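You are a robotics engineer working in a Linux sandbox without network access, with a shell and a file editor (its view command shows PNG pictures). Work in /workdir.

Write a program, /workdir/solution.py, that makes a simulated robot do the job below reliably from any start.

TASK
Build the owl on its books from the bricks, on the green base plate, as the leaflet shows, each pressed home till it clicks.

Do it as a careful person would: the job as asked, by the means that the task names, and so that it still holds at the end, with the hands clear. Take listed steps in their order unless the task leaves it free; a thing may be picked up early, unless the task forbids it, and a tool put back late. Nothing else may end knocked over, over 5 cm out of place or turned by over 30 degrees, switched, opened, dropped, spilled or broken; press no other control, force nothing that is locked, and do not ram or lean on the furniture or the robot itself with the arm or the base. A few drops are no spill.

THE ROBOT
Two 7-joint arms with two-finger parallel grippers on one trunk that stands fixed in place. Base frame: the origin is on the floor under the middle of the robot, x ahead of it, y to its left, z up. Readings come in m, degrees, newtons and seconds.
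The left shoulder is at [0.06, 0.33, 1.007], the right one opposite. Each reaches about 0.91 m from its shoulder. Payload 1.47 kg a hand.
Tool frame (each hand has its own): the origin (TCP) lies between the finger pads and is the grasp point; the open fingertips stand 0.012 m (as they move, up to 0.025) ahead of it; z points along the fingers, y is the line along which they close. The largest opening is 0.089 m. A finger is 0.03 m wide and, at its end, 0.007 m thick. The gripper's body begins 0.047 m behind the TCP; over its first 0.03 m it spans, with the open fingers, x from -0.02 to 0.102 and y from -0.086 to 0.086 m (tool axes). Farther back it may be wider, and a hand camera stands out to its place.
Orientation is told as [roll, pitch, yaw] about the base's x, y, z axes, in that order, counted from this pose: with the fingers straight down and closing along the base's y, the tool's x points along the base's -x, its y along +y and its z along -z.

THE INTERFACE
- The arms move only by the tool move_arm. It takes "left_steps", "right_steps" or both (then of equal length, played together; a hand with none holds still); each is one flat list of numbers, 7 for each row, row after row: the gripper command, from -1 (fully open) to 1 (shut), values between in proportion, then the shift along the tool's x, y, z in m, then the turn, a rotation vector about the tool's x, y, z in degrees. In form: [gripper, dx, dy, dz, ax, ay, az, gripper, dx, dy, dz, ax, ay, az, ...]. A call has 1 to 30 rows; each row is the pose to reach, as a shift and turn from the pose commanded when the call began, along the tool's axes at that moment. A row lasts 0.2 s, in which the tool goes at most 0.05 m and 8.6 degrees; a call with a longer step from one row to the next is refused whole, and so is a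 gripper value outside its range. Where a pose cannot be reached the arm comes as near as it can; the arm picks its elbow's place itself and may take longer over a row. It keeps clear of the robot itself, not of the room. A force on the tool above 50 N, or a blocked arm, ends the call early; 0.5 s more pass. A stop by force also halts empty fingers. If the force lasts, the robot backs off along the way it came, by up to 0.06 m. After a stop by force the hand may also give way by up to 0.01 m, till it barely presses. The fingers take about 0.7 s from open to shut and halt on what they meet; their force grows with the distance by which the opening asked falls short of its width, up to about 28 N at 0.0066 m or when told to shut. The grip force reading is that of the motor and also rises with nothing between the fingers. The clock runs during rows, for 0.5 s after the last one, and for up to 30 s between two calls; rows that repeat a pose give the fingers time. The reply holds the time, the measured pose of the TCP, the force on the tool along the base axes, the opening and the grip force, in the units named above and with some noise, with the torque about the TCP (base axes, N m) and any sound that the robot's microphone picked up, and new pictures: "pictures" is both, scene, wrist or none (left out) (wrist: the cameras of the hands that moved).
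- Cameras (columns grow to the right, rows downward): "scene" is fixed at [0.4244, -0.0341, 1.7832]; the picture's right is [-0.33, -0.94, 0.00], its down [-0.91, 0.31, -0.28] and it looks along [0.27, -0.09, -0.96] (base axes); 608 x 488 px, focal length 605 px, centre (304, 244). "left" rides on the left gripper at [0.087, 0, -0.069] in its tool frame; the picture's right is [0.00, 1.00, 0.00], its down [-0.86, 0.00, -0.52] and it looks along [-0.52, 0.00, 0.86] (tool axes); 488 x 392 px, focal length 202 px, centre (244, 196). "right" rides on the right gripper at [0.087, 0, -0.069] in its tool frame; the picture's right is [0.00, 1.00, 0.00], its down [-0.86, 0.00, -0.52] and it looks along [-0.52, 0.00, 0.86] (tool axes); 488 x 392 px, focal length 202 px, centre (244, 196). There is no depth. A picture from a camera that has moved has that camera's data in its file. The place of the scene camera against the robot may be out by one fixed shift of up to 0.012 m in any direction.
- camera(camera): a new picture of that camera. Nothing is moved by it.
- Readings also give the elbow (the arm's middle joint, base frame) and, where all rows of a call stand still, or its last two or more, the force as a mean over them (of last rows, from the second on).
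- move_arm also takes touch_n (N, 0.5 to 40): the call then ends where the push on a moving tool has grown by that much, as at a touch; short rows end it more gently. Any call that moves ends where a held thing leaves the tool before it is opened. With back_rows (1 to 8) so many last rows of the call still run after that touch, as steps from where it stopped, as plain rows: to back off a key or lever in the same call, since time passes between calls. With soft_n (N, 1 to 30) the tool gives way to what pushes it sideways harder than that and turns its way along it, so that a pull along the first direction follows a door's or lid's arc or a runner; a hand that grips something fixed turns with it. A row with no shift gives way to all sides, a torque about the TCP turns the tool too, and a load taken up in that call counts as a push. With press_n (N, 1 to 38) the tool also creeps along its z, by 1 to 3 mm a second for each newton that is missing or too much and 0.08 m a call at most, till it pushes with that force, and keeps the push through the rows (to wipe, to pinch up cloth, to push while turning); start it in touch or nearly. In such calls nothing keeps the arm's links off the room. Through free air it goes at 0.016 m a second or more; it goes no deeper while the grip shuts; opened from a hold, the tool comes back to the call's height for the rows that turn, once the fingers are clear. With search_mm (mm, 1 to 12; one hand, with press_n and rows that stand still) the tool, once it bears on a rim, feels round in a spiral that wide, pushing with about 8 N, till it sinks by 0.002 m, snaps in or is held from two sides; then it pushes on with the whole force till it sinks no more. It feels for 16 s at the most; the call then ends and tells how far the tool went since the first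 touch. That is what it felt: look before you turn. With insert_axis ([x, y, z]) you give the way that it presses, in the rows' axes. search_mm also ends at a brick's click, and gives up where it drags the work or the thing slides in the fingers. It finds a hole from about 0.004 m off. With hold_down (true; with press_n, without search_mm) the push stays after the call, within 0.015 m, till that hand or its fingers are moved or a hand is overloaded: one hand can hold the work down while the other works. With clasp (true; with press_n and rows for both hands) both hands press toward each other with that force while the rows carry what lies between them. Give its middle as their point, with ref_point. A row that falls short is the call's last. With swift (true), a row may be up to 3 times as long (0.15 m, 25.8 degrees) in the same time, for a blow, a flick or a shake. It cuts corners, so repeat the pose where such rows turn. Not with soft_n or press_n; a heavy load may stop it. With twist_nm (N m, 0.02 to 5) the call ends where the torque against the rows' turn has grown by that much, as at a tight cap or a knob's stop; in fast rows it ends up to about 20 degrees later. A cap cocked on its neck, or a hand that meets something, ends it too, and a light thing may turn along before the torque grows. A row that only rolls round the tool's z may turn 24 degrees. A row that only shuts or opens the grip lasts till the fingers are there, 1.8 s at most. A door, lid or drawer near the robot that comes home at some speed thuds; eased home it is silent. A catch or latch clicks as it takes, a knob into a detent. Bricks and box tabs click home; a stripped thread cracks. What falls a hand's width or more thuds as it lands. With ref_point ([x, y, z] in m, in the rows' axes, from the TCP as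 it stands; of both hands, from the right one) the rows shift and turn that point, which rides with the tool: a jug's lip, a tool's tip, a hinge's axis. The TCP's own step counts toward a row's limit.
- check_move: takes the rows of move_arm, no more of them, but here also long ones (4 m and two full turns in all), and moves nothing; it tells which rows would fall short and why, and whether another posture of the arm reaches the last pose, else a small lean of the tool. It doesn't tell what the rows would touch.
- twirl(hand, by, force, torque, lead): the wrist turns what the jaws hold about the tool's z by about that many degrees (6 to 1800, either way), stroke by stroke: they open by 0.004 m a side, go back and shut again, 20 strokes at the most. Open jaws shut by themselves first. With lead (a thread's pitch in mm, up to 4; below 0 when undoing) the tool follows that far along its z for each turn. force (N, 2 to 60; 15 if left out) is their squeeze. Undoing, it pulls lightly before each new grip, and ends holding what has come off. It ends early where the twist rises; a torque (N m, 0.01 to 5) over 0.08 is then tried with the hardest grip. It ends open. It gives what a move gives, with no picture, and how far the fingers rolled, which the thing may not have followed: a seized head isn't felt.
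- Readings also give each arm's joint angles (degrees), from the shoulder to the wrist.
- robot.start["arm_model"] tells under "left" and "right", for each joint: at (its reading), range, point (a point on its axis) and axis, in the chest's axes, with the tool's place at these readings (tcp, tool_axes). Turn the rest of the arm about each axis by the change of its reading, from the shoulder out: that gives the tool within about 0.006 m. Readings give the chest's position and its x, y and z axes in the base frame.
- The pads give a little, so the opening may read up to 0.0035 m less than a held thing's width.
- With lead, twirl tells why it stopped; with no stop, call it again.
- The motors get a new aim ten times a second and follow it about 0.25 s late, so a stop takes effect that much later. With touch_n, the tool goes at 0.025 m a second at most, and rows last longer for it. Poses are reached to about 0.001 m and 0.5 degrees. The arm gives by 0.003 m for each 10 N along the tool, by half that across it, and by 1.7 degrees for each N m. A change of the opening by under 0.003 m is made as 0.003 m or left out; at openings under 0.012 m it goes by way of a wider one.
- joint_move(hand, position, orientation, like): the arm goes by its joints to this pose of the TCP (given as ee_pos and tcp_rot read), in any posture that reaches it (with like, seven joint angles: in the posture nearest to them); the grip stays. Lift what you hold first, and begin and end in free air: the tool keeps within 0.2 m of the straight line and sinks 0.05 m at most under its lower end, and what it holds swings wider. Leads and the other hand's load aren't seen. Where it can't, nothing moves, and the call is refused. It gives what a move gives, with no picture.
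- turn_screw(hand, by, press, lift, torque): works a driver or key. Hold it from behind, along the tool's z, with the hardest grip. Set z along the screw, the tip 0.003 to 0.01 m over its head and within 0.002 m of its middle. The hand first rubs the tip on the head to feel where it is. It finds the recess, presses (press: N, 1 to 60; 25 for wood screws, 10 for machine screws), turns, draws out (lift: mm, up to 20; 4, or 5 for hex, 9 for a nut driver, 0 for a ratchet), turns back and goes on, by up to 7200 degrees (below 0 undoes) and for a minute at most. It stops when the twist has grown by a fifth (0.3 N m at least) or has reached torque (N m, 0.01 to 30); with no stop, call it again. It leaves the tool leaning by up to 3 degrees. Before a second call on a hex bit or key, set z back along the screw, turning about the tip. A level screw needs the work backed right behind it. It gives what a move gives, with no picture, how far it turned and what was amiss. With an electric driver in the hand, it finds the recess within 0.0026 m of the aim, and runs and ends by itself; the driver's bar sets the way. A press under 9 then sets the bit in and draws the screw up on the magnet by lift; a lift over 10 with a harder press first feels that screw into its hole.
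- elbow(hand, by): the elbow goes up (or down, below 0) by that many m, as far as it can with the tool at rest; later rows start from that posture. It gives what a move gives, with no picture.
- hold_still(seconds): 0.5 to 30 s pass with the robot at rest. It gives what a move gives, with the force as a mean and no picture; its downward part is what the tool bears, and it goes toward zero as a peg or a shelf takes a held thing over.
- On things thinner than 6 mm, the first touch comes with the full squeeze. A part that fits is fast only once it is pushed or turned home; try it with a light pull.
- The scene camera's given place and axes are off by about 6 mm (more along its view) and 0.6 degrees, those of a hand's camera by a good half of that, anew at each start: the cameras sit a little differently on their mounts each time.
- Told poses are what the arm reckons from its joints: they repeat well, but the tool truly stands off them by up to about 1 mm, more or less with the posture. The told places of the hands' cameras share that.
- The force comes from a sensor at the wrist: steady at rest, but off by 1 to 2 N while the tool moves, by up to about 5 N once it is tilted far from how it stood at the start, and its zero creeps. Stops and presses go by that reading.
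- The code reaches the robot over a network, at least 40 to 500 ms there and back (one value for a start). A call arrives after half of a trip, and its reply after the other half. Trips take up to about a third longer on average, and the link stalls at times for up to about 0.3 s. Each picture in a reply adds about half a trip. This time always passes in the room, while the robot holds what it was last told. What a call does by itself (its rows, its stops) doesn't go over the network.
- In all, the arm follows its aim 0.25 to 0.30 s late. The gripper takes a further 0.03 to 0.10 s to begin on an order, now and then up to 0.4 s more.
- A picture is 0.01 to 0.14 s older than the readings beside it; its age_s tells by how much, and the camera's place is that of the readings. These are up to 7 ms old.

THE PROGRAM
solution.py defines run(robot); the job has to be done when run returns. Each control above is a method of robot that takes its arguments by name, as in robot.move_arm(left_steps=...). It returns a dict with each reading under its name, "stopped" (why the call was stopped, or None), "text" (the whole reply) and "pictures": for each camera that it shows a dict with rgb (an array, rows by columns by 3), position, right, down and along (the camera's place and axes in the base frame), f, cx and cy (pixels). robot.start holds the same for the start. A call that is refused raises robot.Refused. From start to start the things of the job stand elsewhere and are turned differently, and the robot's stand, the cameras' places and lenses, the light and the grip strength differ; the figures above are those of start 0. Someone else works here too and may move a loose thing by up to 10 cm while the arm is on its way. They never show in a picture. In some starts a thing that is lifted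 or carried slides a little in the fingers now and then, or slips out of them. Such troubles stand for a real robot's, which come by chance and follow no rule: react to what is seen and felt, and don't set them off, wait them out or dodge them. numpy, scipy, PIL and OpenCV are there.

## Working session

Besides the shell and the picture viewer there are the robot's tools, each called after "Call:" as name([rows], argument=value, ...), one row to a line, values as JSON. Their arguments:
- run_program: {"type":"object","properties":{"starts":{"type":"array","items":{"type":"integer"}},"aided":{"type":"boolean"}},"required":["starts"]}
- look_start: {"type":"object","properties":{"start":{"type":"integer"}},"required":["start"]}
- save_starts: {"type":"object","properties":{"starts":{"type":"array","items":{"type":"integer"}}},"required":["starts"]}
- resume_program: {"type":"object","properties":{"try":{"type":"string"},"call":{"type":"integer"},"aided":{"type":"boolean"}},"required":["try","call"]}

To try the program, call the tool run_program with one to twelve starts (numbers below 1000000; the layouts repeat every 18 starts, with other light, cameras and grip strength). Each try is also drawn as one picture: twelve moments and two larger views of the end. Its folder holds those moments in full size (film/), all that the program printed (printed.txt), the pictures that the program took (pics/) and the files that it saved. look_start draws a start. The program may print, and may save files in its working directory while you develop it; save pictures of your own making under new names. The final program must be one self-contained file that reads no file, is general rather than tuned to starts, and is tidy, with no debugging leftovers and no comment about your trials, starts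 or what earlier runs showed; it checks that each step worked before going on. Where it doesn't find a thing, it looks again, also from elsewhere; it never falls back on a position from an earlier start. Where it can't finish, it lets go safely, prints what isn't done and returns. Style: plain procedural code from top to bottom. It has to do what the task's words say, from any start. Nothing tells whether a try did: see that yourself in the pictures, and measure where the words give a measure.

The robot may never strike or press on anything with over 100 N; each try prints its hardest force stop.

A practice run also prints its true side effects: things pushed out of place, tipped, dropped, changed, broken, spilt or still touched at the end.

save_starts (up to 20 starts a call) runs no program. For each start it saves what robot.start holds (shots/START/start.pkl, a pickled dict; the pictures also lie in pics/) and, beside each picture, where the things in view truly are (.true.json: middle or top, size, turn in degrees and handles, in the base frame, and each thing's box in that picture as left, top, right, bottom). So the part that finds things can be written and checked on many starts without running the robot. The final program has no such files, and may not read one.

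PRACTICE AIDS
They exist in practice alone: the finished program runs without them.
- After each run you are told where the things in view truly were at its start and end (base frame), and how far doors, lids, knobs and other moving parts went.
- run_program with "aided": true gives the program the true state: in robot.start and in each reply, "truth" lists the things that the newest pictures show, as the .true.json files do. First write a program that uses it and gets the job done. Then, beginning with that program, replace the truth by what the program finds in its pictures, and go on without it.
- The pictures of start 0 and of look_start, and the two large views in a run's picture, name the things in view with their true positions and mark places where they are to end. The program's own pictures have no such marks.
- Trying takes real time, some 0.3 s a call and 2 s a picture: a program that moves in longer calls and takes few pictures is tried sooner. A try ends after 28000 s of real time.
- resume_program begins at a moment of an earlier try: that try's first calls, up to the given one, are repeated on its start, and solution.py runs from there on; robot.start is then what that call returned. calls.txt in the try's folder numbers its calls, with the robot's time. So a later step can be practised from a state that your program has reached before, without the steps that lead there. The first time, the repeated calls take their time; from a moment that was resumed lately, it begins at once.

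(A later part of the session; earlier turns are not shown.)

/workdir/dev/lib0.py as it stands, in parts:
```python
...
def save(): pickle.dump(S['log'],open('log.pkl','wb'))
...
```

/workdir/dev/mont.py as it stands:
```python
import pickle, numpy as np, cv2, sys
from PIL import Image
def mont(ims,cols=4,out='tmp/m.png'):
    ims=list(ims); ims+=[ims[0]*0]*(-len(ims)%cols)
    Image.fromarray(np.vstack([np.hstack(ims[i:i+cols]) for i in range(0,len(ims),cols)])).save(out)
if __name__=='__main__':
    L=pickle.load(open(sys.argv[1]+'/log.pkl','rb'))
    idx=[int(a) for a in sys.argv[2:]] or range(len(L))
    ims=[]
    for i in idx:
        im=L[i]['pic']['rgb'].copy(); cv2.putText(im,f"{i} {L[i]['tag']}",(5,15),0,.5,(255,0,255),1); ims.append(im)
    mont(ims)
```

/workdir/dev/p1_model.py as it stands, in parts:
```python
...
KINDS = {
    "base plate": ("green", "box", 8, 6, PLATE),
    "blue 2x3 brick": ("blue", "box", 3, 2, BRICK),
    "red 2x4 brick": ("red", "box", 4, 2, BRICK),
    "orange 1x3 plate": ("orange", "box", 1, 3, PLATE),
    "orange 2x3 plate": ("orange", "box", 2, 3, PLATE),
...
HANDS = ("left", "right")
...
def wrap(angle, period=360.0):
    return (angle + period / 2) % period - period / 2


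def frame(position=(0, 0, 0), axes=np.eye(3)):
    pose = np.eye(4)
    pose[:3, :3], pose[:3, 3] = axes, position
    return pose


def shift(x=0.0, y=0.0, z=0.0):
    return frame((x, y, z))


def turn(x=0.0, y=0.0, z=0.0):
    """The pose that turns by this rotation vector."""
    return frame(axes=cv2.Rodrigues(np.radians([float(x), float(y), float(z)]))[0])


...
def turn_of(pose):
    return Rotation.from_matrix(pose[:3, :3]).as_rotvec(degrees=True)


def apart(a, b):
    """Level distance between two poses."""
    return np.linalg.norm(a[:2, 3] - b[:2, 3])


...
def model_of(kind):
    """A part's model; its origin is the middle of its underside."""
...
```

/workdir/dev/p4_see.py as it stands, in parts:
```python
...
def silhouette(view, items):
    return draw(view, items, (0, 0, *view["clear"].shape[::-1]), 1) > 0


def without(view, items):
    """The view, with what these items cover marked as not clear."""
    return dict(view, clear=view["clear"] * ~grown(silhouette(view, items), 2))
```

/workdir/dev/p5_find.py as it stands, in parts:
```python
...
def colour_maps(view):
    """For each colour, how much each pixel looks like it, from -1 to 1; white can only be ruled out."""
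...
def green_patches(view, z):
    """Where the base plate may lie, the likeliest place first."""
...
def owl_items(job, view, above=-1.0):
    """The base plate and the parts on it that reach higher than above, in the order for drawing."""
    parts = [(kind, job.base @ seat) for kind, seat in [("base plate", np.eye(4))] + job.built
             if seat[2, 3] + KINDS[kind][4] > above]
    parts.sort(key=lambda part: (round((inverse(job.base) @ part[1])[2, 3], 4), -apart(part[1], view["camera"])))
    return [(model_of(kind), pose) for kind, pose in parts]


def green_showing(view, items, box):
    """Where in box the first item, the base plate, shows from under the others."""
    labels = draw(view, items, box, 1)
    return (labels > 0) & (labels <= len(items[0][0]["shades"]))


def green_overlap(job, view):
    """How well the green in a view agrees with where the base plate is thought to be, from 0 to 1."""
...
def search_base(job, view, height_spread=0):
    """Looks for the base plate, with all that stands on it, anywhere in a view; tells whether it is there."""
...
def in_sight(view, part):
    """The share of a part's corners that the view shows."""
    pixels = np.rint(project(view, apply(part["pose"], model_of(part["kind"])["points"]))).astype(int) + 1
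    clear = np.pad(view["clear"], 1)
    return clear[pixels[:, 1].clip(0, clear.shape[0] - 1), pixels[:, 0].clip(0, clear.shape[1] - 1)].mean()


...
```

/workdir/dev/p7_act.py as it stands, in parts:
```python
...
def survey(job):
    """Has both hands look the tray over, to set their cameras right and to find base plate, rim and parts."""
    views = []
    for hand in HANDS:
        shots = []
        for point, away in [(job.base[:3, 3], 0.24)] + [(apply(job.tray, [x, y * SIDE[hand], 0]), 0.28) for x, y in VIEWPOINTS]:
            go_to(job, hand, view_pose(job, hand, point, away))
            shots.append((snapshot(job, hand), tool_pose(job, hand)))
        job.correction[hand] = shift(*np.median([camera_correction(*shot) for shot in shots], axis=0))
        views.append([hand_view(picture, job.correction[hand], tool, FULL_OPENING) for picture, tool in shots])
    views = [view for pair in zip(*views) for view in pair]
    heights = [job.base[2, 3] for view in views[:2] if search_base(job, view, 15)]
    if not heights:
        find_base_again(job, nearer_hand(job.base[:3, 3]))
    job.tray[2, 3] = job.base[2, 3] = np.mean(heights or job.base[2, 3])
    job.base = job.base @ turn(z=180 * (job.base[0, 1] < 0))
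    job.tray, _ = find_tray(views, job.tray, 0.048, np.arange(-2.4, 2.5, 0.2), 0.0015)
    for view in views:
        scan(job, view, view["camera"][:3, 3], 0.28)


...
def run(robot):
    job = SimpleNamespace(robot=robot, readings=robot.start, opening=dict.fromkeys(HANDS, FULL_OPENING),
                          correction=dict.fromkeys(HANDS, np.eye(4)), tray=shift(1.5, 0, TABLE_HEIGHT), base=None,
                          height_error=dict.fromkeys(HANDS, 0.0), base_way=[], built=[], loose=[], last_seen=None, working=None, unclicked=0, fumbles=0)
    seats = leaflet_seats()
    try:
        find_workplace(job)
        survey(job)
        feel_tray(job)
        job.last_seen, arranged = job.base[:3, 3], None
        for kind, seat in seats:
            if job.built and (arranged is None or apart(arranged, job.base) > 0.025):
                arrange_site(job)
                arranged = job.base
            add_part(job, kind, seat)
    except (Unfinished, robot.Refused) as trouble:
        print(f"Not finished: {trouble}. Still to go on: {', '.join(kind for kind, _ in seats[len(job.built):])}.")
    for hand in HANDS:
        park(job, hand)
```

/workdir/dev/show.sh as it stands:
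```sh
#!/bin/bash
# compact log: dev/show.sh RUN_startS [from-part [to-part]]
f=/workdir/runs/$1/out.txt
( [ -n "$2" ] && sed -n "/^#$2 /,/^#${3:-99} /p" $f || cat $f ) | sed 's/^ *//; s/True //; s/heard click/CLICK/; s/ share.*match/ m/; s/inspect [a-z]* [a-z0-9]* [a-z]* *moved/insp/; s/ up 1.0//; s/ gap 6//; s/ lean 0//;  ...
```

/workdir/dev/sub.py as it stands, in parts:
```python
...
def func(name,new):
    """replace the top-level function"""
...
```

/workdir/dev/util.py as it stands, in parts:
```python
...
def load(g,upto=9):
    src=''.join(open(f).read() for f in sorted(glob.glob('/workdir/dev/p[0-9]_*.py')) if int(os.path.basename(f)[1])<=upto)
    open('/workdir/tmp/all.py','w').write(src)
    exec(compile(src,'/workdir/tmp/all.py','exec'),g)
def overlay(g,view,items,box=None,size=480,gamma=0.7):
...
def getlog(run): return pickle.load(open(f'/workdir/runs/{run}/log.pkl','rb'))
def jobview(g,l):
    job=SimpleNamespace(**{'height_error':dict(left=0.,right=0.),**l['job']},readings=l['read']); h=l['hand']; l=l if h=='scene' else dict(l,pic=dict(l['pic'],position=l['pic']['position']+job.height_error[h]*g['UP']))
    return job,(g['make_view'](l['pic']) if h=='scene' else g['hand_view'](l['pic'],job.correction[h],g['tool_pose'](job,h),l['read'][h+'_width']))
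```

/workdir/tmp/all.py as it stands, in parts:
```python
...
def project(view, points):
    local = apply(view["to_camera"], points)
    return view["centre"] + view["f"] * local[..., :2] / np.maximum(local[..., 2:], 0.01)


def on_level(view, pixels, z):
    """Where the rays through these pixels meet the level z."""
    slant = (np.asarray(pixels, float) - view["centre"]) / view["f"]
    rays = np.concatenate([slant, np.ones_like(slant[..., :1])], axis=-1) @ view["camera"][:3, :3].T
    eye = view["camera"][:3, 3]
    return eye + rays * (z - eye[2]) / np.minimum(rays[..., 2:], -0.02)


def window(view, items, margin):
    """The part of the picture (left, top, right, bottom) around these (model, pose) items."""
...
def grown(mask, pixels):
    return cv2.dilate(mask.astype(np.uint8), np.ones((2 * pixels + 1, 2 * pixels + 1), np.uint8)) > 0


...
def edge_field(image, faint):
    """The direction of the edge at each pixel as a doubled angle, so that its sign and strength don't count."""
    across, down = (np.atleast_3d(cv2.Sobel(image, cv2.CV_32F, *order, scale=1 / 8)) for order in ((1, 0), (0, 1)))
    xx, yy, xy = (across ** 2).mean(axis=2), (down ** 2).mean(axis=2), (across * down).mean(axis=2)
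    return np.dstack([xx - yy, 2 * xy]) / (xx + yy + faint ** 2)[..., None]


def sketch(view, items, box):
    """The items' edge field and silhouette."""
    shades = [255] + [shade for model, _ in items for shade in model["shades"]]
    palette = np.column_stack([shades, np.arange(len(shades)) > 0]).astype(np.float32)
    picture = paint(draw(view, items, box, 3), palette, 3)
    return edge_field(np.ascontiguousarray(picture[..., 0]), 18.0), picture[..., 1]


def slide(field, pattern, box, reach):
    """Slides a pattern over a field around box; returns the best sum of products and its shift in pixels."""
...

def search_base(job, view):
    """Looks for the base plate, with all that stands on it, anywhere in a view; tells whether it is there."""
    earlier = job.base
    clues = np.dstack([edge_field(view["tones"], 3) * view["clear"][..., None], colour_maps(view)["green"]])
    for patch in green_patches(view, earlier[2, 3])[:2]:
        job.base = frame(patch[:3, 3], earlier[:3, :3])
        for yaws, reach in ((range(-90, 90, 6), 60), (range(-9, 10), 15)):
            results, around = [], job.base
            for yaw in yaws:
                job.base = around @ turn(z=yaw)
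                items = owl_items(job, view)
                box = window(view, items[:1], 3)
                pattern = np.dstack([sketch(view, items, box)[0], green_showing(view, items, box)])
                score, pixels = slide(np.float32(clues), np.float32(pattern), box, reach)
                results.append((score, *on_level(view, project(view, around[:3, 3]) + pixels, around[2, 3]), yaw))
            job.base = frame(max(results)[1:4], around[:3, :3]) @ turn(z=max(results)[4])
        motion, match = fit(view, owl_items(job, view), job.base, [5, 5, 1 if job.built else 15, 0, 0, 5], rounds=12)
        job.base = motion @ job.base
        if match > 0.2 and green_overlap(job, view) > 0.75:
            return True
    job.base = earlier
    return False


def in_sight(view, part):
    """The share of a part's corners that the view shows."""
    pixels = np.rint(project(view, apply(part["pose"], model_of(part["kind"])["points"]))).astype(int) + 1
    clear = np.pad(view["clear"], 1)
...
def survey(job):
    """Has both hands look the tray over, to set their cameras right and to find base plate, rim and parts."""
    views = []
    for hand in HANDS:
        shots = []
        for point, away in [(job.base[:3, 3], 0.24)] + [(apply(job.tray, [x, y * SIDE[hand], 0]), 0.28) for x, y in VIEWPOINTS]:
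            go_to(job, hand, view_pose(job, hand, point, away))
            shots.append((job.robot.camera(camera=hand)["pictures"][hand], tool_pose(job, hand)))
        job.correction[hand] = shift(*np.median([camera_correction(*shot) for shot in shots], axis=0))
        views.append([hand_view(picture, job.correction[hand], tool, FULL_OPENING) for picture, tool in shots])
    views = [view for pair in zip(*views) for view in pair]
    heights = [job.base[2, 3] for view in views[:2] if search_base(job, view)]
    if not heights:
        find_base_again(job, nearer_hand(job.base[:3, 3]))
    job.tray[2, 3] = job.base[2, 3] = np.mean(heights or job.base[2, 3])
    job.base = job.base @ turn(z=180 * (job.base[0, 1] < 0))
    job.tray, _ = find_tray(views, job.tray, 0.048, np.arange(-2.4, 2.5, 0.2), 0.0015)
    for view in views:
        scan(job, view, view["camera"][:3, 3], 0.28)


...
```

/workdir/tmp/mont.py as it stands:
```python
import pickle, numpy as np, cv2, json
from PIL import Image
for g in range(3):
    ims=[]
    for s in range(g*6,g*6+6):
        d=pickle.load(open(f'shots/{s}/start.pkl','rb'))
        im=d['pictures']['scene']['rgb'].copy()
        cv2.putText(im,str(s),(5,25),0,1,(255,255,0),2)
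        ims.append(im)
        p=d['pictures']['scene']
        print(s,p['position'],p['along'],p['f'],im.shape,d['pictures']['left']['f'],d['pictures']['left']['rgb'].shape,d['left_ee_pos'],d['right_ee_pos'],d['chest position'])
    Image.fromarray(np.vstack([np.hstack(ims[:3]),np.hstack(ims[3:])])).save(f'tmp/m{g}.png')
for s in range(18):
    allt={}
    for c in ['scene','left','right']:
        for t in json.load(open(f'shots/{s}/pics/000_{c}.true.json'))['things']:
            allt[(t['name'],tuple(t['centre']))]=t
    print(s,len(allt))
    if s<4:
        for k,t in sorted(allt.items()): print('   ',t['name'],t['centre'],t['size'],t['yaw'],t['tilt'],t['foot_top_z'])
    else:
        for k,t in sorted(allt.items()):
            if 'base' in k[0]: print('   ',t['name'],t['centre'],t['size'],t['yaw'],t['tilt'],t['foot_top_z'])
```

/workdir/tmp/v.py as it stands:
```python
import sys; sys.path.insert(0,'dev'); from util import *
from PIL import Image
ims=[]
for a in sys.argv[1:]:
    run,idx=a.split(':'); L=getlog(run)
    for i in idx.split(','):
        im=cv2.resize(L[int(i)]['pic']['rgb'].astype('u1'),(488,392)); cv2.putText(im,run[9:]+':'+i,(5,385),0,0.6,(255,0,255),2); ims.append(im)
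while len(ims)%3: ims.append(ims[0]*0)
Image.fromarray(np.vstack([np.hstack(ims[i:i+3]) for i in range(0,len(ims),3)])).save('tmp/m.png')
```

View /workdir/tmp/m.png

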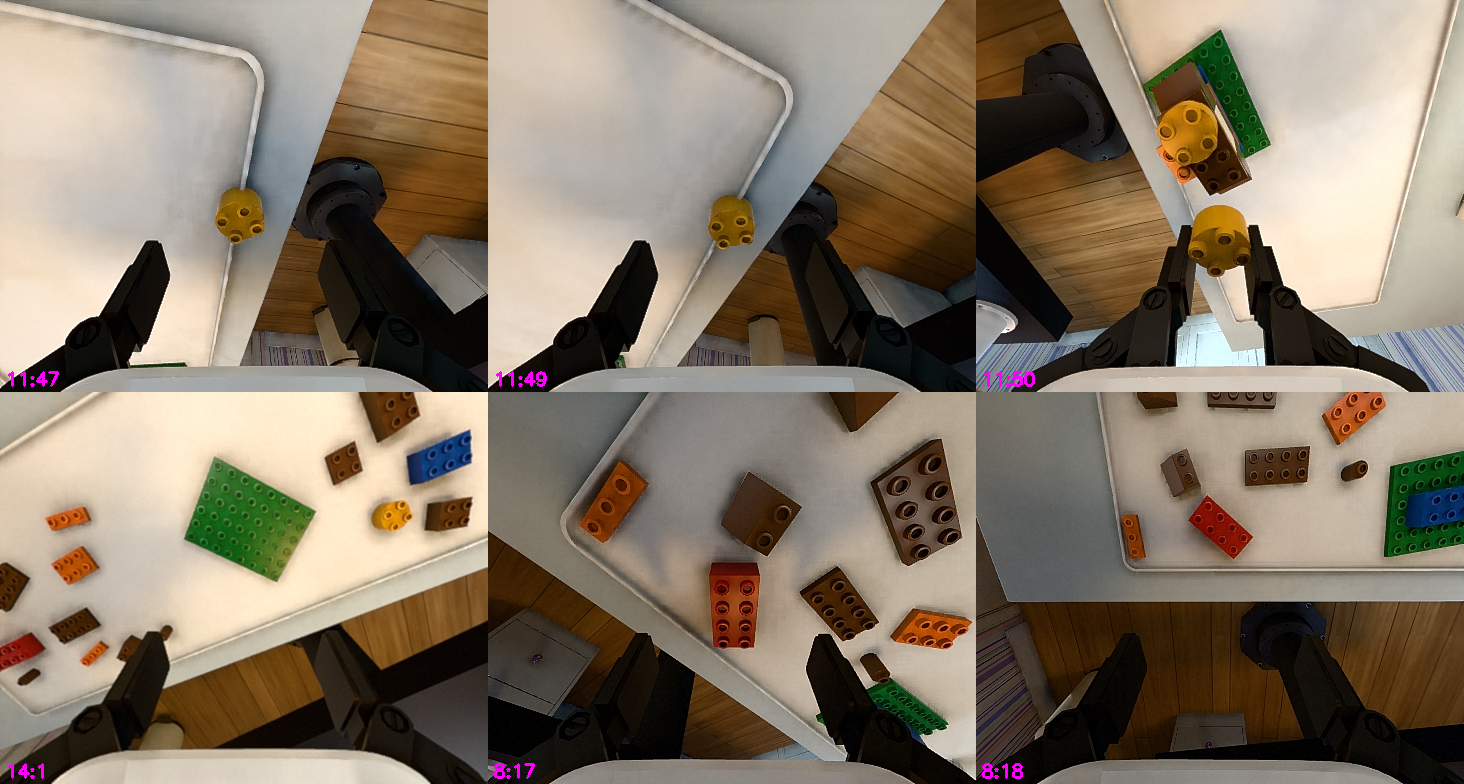

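```bash
cd /workdir
for s in 1 4 7 9 10 13 15 16; do echo "== $s"; dev/show.sh 010_start$s | grep -E "pop|TOP" | sed 's/ call.*| hold/ hold/; s/ | sight[^|]*//; s/push //g' | cut -c1-420; done; cat runs/010*/out.txt | grep "  hold" | awk '{gsub(/[\[\]]/," "); if ($5>1.3||$5<-1.3) print}' | head -30 | tr '\n' ';'
```

```text
== 1
#2 red 2x4 brick hold 0.253 [ 0.2 -0.2 0.2] [-0. -0. 0.]| 4 [-0.1 -0.2 3.4] [-0.9 -0.7 3.2] 4 | 13.2  2.9 13 | 19.2  2.8 17 | 24.0  0.1 25 | 24.0  0.1 25 | TOP PRESS red 2x4 brick 1 | 10 [0. 0.5 0.3] 0.2 10 | CLICK | 20  -0.0 18 | 
#12 brown slope hold 0.336 [-0. -0.3 2.1] [-0. 0. 0.]| heard pop in press_in | 4 [ 2.2 -0.1 3.8] [-1.3 -0.8 1.9] 5 | 9.9  1.3 11 | 14.4  0.8 14 | CLICK | 18.0  -0.3 15 | 18.0  -0.5 18 | CLICK | 
== 4
#7 white 2x2 brick hold 0.304 [0. 0.3 0. ] [ 0. -0. 0.]| 4 [0. 0.3 3.6] [ 0.5 -1.4 3.1] 4 | 9.9  3.0 10 | CLICK | 14.4  -0.0 13 | heard pop in ease_off | TOP PRESS white 2x2 brick 1 | CLICK | 10 [ 0.1 0.4 -0. ] -0.2 10 | 
== 7
#12 brown slope hold 0.41 [0.4 0.1 0.4] [ 0. 0. -0.]| 4 [-2.3 -0.2 3.9] [-0.1 0.2 2.5] 4 | 9.9  2.4 10 | 14.4  -0.1 14 | 18.0  -0.3 18 | 18.0  -0.4 18 | TOP PRESS brown slope 1 | CLICK | 
== 9
#12 brown slope hold 0.236 [-0.2 -0.3 -0.2] [-0. -0. -0.]| 4 [2.7 0.6 5. ] [-0.1 -2. 3.6] 3 | 9.9  3.5 9 | heard pop in press_in | 14.4  1.2 14 | CLICK, click in press_in | 18.0  0.6 17 | 
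== 10
#2 red 2x4 brick hold 0.281 [-0.1 -0.1 -0.1] [ 0. -0. 0.]| 4 [0. 0.3 4.3] [ 1.3 -1. 3.2] 3 | 13.2  3.1 12 | 19.2  2.5 18 | 24.0  -2.3 23 | TOP PRESS red 2x4 brick 1 | 10 [-0.2 0.2 2.3] 2.2 8 | 20  1.7 19 | CLICK | 29  -0.6 27 | 
#12 brown slope hold 0.295 [-0.3 -0. -0.4] [ 0. 0. -0.]| 4 [ 3.3 -0.6 4.5] [-0.9 -0.3 3.1] 5 | heard pop in press_in | 9.9  3.0 8 | 14.4  1.0 15 | CLICK, click in press_in | 18.0  0.3 17 | 
== 13
#7 white 2x2 brick hold 0.186 [-0.3 0.2 -0.3] [-0. -0. 0.]| 4 [0.8 0.3 4.7] [ 0.1 -0.7 3. ] 2 | 9.9  2.9 10 | 14.4  0.3 14 | 18.0  0.2 17 | 18.0  0.2 18 | CLICK, pop in ease_off | TOP PRESS white 2x2 brick 1 | CLICK | 10 [ 0.6 -0.1 0.3] 0.1 10 | 
#11 brown slope hold 0.312 [-0. 0.1 -0. ] [ 0. 0. -0.]| 4 [2.4 0.7 4.5] [ 0.9 -1.3 3.7] 3 | heard pop in press_in | 9.9  2.6 9 | CLICK | 14.4  0.5 15 | CLICK | 18.0  0.2 18 | heard pop in ease_off | TOP PRESS brown slope 1 | CLICK | MOVE_ASIDE 0 | 
#12 brown slope hold 0.345 [0.2 0.3 0.2] [0. 0. 0.]| heard pop in press_in | 4 [ 1.6 -0.1 4.2] [-0.8 -0.5 2.4] 4 | 9.9  2.2 9 | 14.4  0.6 15 | CLICK, click in press_in | 18.0  -0.2 18 | heard pop in let_go set_opening | TOP PRESS brown slope 1 | CLICK | 
== 15
#7 white 2x2 brick hold 0.157 [-0. 0. -0.] [ 0. 0. -0.]| 4 [ 0.4 -0.5 3.2] [-1.1 -0.4 2.9] 4 | 9.9  2.8 11 | CLICK | 14.4  0.2 13 | heard pop in ease_off | TOP PRESS white 2x2 brick 1 | jm | CLICK | 
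#12 brown slope hold 0.312 [ 0.1 -0.1 0.1] [ 0. -0. 0.]| heard pop in press_in | 4 [ 2.4 -0.2 4. ] [-0.6 -0.3 2.6] 5 | 9.9  2.1 9 | 14.4  1.0 14 | 18.0  -0.0 18 | CLICK, click in press_in | 18.0  -0.5 17 | 
== 16
#2 red 2x4 brick hold 0.333 [0.2 0.1 0.2] [ 0. 0. -0.]| 4 [0.7 0.5 4. ] [-1. -1. 3.4] 5 | 13.2  3.2 13 | 19.2  3.0 18 | 24.0  0.3 21 | 24.0  -0.0 24 | TOP PRESS red 2x4 brick 1 | CLICK | 10 [-0.2 0.9 -0. ] -0.2 9 | 
#3 brown 2x2 plate hold 0.368 [0.2 0.1 0.1] [0. 0. 0.]| CLICK | 4 [-0.1 -0. 3.6] [ 1.3 -0.8 3.1] 3 | 9.9  3.0 9 | CLICK | 14.4  -0.0 14 | 
#11 brown slope hold 0.452 [-0.1 0.2 -0.1] [-0. -0. 0.]| 4 [-2.6 -0.6 4.5] [-0.2 -0. 3.2] 4 | 9.9  3.1 9 | CLICK | 14.4  0.1 15 | heard pop in ease_off | TOP PRESS brown slope 1 | CLICK | 
#12 brown slope hold 0.304 [0. 0.1 0. ] [0. 0. 0.]| heard pop in press_in | 4 [ 2.9 -0.1 4.3] [-1.6 -0.5 2.9] 4 | 9.9  2.5 10 | 14.4  1.4 14 | CLICK | 18.0  0.4 18 | CLICK | 18.0  0.2 18 | 
#18 brown round brick hold 0.322 [-0.1 -0.1 -0.1] [ 0. -0. -0.]| heard pop, click, click in press_in | 3.0 [ 0.2 -0.3 2.8] [ 0. -0.1 0.1] 3 | 
#19 brown round brick hold -0.056 [-0.2 0.3 -0.2] [-0. 0. 0.]| heard pop in press_in | 3.0 [2.5 1.8 4.4] [0.2 0.2 1.6] 3 | CLICK, click in press_in | 4.95  0.3 5 | 
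```

```bash
cd /workdir
cat > tmp/b.py <<'E'
import sys; sys.path.insert(0,'dev'); from util import *
load(globals()); g=globals()
L=getlog('010_start14'); job,v=jobview(g,L[9])
print([ (job.correction[h][:3,3]*1e3).round(1) for h in HANDS], job.base[:3,3], L[1]['truth'][0])
cor=job.correction
ims=[]
_f=fit
def fit(view,items,*a,**k):
    r=_f(view,items,*a,**k); P=r[0]@items[0][1]; print(items[0][1][:3,3]*1e3,turn_of(items[0][1])[2],'->',P[:3,3]*1e3,turn_of(P)[2],r[1]); ims.append(overlay(g,view,[(items[0][0],P)],size=400)); return r
for i in (1,5,9):
    L[i]['job']['correction']=cor; job,v=jobview(g,L[i]); print([ (p[:3,3],turn_of(p)[2]) for p in green_patches(v,0.75)]); search_base(job,v,15)
from PIL import Image; Image.fromarray(np.hstack(ims[:3])).save('tmp/m.png')
E
python tmp/b.py
```

```text
[array([ 0.1, -4.1, -6.1]), array([-1.8,  2.9, -0.5])] [0.53 0.03 0.75] {'name': 'green base plate', 'centre': [0.527, 0.017, 0.743], 'size': [0.128, 0.096, 0.011], 'yaw': 32.0, 'tilt': 0, 'foot_top_z': [0.738, 0.748]}
[(array([0.53, 0.02, 0.75]), np.float64(31.432353973388672))]
[530.28  16.99 750.  ] 30.371009826660163 -> [530.81  17.01 746.19] 30.955413599000504 0.039282978
[(array([0.53, 0.02, 0.75]), np.float64(31.746334075927738))]
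[528.93  20.18 750.  ] 32.371009826660156 -> [528.96  19.45 746.32] 31.744291263364794 0.016289413
[(array([0.53, 0.02, 0.75]), np.float64(31.414560317993164))]
[529.45  17.88 750.  ] 31.371009826660153 -> [530.61  17.69 746.04] 31.13467911645407 0.0520553
```

View /workdir/tmp/m.png

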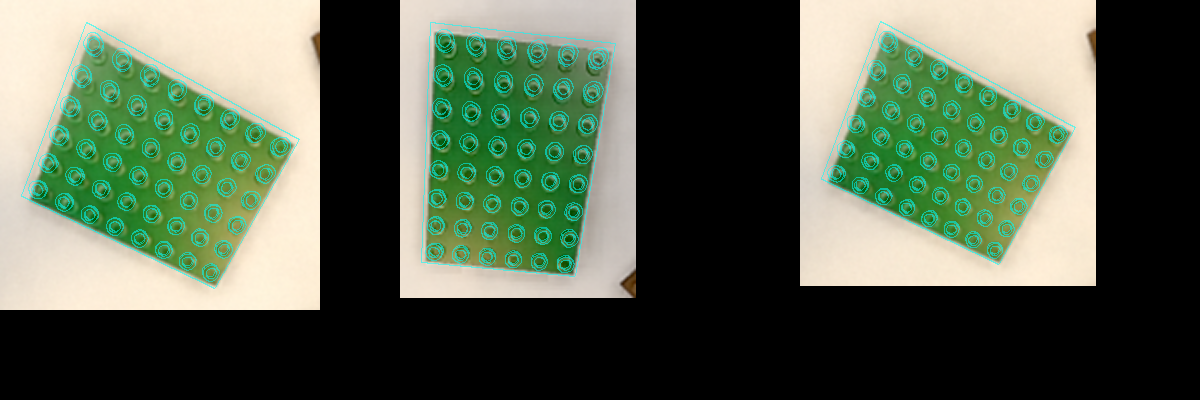

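```bash
cd /workdir; cat > tmp/e.py <<'E'
import sys; sys.path.insert(0,'dev'); from sub import *
func('search_base','''
def search_base(job, view):
    """Looks for the base plate, with all that stands on it, anywhere in a view; tells whether it is there."""
    earlier = job.base
    clues = np.dstack([edge_field(view["tones"], 3) * view["clear"][..., None], colour_maps(view)["green"]])
    heights = [0] if job.level_known else np.arange(-0.04, 0.041, 0.004)
    stages = (([turn(z=yaw) for yaw in range(-90, 90, 6)], 60), ([shift(z=height) for height in heights], 30),
              ([turn(z=yaw) for yaw in range(-9, 10)], 15))
    for patch in green_patches(view, earlier[2, 3])[:2]:
        job.base = frame(patch[:3, 3], earlier[:3, :3])
        for changes, reach in stages:
            results = []
            for job.base in [job.base @ change for change in changes]:
                items = owl_items(job, view)
                box = window(view, items[:1], 3)
                pattern = np.dstack([sketch(view, items, box)[0], green_showing(view, items, box)])
                score, pixels = slide(np.float32(clues), np.float32(pattern), box, reach)
                place = on_level(view, project(view, job.base[:3, 3]) + pixels, job.base[2, 3])
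                results.append((score, frame(place, job.base[:3, :3])))
            job.base = max(results, key=lambda result: result[0])[1]
        motion, match = fit(view, owl_items(job, view), job.base, [5, 5, 0 if job.level_known else 15, 0, 0, 5], rounds=12)
        job.base = motion @ job.base
        if match > 0.2 and green_overlap(job, view) > 0.75:
            return True
    job.base = earlier
    return False
'''.replace('''            for job.base in [job.base @ change for change in changes]:
''','''            for guess in [job.base @ change for change in changes]:
                job.base = guess
'''))
sub('search_base(job, view, 15)]','search_base(job, view)]')
sub('''np.mean(heights or job.base[2, 3])
''','''np.mean(heights or job.base[2, 3])
    job.level_known = True
''')
sub('base=None,','base=None, level_known=False,')
E
python tmp/e.py; sed -i "s/'height_error':dict(left=0.,right=0.),/'height_error':dict(left=0.,right=0.),'level_known':True,/" dev/util.py; sed -i 's/search_base(job,v,15)/job.level_known=False; search_base(job,v)/; s/print(\[ (p\[:3,3\].*0.75)\]); //' tmp/b.py; python tmp/b.py | tail -3
cat > tmp/c.py <<'E'
import sys; sys.path.insert(0,'dev'); from util import *
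load(globals()); g=globals()
R={}
for run in sorted(glob.glob('runs/009_*')+glob.glob('runs/010_*')):
    L=getlog(run[5:])
    for a,b in zip(L[9:48],L[10:49]):
        if not a['tag'].startswith('look') and not a['tag'].startswith('insp'): continue
        job,v=jobview(g,a)
        if a['read'][a['hand']+'_width']<0.08: continue
        lightness = v["rgb"].min(axis=2) * v["clear"]
        white = np.median(v["rgb"][lightness >= np.percentile(lightness, 85)], axis=0)
        hue,sat,val=cv2.split(cv2.cvtColor(v["rgb"] / np.maximum(white, 1), cv2.COLOR_RGB2HSV))
        v=without(v,owl_items(job,v))
        for p in job.loose:
            if apart(p['pose'],v['tool'])<0.09 and in_sight(v,p)==1:
                m=~grown(~silhouette(v,[(model_of(p['kind']),p['pose'])]),4)
                if m.sum()>30 and (np.median(sat[m])>0.2 or 'white' in p['kind']): R.setdefault(KINDS[p['kind']][0],[]).append((int(run[14:]),np.median(wrap(hue[m]-100)+100),np.median(sat[m]),np.median(val[m]),np.median((sat*val)[m])))
for c,r in R.items():
    r=np.array(r); print(c,len(r),*[f"{n} {np.percentile(r[:,i],[0,2,50,98,100])}" for i,n in ((1,'hue'),(2,'sat'),(3,'val'),(4,'chr'))])
pickle.dump(R,open('tmp/col.pkl','wb'))
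for s in range(18): print(s,[np.median(np.array([x for x in R[c] if x[0]==s] or [[0]*5])[:,1]).round() for c in ('red','orange','brown','yellow')].__repr__().replace('np.float64',''),end=' ')
E
python tmp/c.py
```

```text
[527.72  17.09 734.  ] 31.371009826660153 -> [527.49  17.23 736.39] 31.432368392397176 0.46039945
[527.87  17.79 734.  ] 31.371009826660153 -> [527.84  17.23 737.34] 31.776349197526816 0.4583056
[526.64  18.05 734.  ] 31.371009826660153 -> [527.37  17.63 736.08] 31.351848354634544 0.47222728
blue 37 hue [216.91 216.98 218.54 220.95 221.25] sat [0.89 0.9  0.96 0.98 0.98] val [0.43 0.43 0.49 0.58 0.58] chr [0.38 0.39 0.46 0.53 0.53]
yellow 49 hue [38.02 38.39 40.95 43.42 44.16] sat [0.94 0.95 0.98 0.99 0.99] val [0.5  0.5  0.66 0.82 0.83] chr [0.45 0.47 0.62 0.79 0.79]
white 63 hue [ 10.42  23.62  35.34 214.04 215.65] sat [0.02 0.02 0.08 0.17 0.94] val [0.29 0.43 0.74 0.96 0.99] chr [0.01 0.01 0.07 0.14 0.23]
brown 270 hue [13.36 24.58 29.45 32.46 34.93] sat [0.23 0.46 0.88 0.96 0.97] val [0.16 0.21 0.32 0.48 0.63] chr [0.13 0.15 0.27 0.38 0.39]
red 28 hue [ 3.25  3.28  6.98 14.09 14.32] sat [0.91 0.91 0.94 0.98 0.99] val [0.53 0.54 0.62 0.72 0.76] chr [0.49 0.5  0.56 0.66 0.7 ]
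orange 79 hue [18.33 22.15 26.36 27.87 28.03] sat [0.55 0.81 0.98 0.99 0.99] val [0.6  0.63 0.81 0.99 1.  ] chr [0.46 0.55 0.75 0.85 0.88]
0 [(5.0), (26.0), (29.0), (42.0)] 1 [(5.0), (26.0), (29.0), (40.0)] 2 [(3.0), (26.0), (28.0), (0.0)] 3 [(7.0), (26.0), (29.0), (0.0)] 4 [(4.0), (26.0), (29.0), (40.0)] 5 [(7.0), (27.0), (29.0), (41.0)] 6 [(11.0), (25.0), (29.0), (40.0)] 7 [(5.0), (27.0), (30.0), (41.0)] 8 [(13.0), (26.0), (27.0), (0.0)] 9 [(6.0), (26.0), (30.0), (41.0)] 10 [(5.0), (26.0), (30.0), (42.0)] 11 [(4.0), (28.0), (30.0), (42.0)] 12 [(5.0), (26.0), (30.0), (40.0)] 13 [(5.0), (27.0), (30.0), (42.0)] 14 [(0.0), (0.0), (0.0), (0.0)] 15 [(6.0), (24.0), (28.0), (39.0)] 16 [(12.0), (26.0), (30.0), (41.0)] 17 [(6.0), (26.0), (30.0), (41.0)] 
```

```bash
cd /workdir; cat > dev/stat.py <<'E'
import sys,glob,re,numpy as np
for f in sorted(sum((glob.glob(f'/workdir/runs/{r}_start*/out.txt') for r in sys.argv[1:]),[]),key=lambda f:int(re.search(r'start(\d+)',f)[1])):
    T=open(f).read(); sl=[];hm=[];sm=[];im=[];n='';mv=[]
    for l in T.splitlines():
        if l[:1]=='#': n=l.split()[0]
        x=[float(v) for v in re.findall(r'-?\d+\.\d*',l)]
        if l.startswith('  hold'):
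            hm.append(x[0])
            if abs(x[3])>1.3: sl.append(f'{n}:{x[3]}')
        if l.startswith('  sight True'):
            sm.append(x[0])
            if np.hypot(x[2],x[3])>4: mv.append(f'{n}:{np.hypot(x[2],x[3]):.0f}')
        if m:=re.search(r'match (\S+)',l): im.append(float(m[1]))
    ev={k:c for k in 'pop|thud|TOP PRESS|LAND FAIL|GOTO FAIL|TIPPED|sight FAIL|take FAIL|NOTE_LOSS|LOOK_FOR|PUT_ASIDE|CARRY_ASIDE|STOP|UNCLICKED|Traceback'.split('|') if (c:=T.count(k))}
    print(re.search(r'start(\d+)',f)[1],T.splitlines()[-1][10:].replace('unclicked','u').replace('calls','c'),'| min m',*[f'{min(v,default=0):.2f}' for v in (im,hm,sm)],*(['slid']+sl if sl else []),*(['owl']+mv if mv else []),'|',*[f'{k}:{c}' for k,c in ev.items()])
E
python dev/stat.py 009 010 | cut -d'|' -f1,2; python - <<'E'
import sys; sys.path.insert(0,'/workdir/dev'); from util import *
L=getlog('010_start11')
for i in (9,20,30,44,47): print(i,[(p['pose'][:2,3].round(3).tolist(),round(float(p.get('match',0)),2)) for p in L[i]['job']['loose'] if 'yellow' in p['kind']])
E
```

```text
0 9 c 281 t 1182 | min m 0.34 0.00 0.00 
1 20 u 0 c 418 t 1573 | min m 0.33 0.00 0.00 
2 7 c 252 t 854 | min m 0.34 0.00 0.00 
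3 20 c 511 t 1961 | min m 0.33 0.00 0.00 
4 20 u 0 c 457 t 1518 | min m 0.37 0.00 0.00 
5 20 u 0 c 407 t 1504 | min m 0.34 0.00 0.00 
6 11 c 328 t 1083 | min m 0.39 0.00 0.00 
7 20 u 0 c 481 t 1625 | min m 0.29 0.00 0.00 
8 2 u 0 c 158 t 506 | min m 0.38 0.00 0.00 
9 20 u 0 c 428 t 1514 | min m 0.35 0.00 0.00 
10 20 u 0 c 461 t 1601 | min m 0.30 0.00 0.00 
11 16 u 12 c 575 t 1964 | min m 0.22 0.00 0.00 
12 7 c 188 t 699 | min m 0.37 0.00 0.00 
13 20 u 0 c 422 t 1619 | min m 0.35 0.00 0.00 
14 0 u 0 c 33 t 88 | min m 0.00 0.00 0.00 
15 20 u 0 c 444 t 1569 | min m 0.37 0.00 0.00 
16 20 u 0 c 472 t 1631 | min m 0.33 0.00 0.00 
17 20 c 452 t 1767 | min m 0.35 0.00 0.00 
9 [([0.602, -0.292], 0.47), ([0.619, -0.058], 0.59)]
20 [([0.602, -0.292], 0.47), ([0.619, -0.058], 0.59)]
30 [([0.621, -0.061], 0.43), ([0.602, -0.292], 0.47)]
44 [([0.621, -0.06], 0.47), ([0.602, -0.292], 0.47)]
47 [([0.602, -0.292], 0.47)]
```

```bash
cd /workdir; sed -i "s/startswith('  /startswith('/" dev/stat.py; python dev/stat.py 009 010 | cut -d'|' -f1,2 | sed 's/ .*|//'; python tmp/v.py 010_start11:7,8,48
```

```text
0 min m 0.34 0.20 0.16 
1 min m 0.33 0.19 0.24 slid #1:2.7 #8:3.1 #12:2.1 
2 min m 0.34 0.22 0.15 
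3 min m 0.33 0.10 0.29 
4 min m 0.37 0.16 0.29 
5 min m 0.34 0.05 0.28 
6 min m 0.39 0.09 0.23 
7 min m 0.29 0.04 0.28 slid #11:2.5 
8 min m 0.38 0.39 0.34 
9 min m 0.35 -0.04 0.32 
10 min m 0.30 -0.03 0.29 
11 min m 0.22 0.08 0.05 slid #0:2.3 #1:1.9 #2:3.5 #16:2.9 
12 min m 0.37 0.22 0.30 
13 min m 0.35 0.19 0.25 
14 min m 0.00 0.00 0.00 
15 min m 0.37 0.16 0.23 
16 min m 0.33 -0.06 0.17 slid #14:2.4 
17 min m 0.35 0.18 0.28 
```

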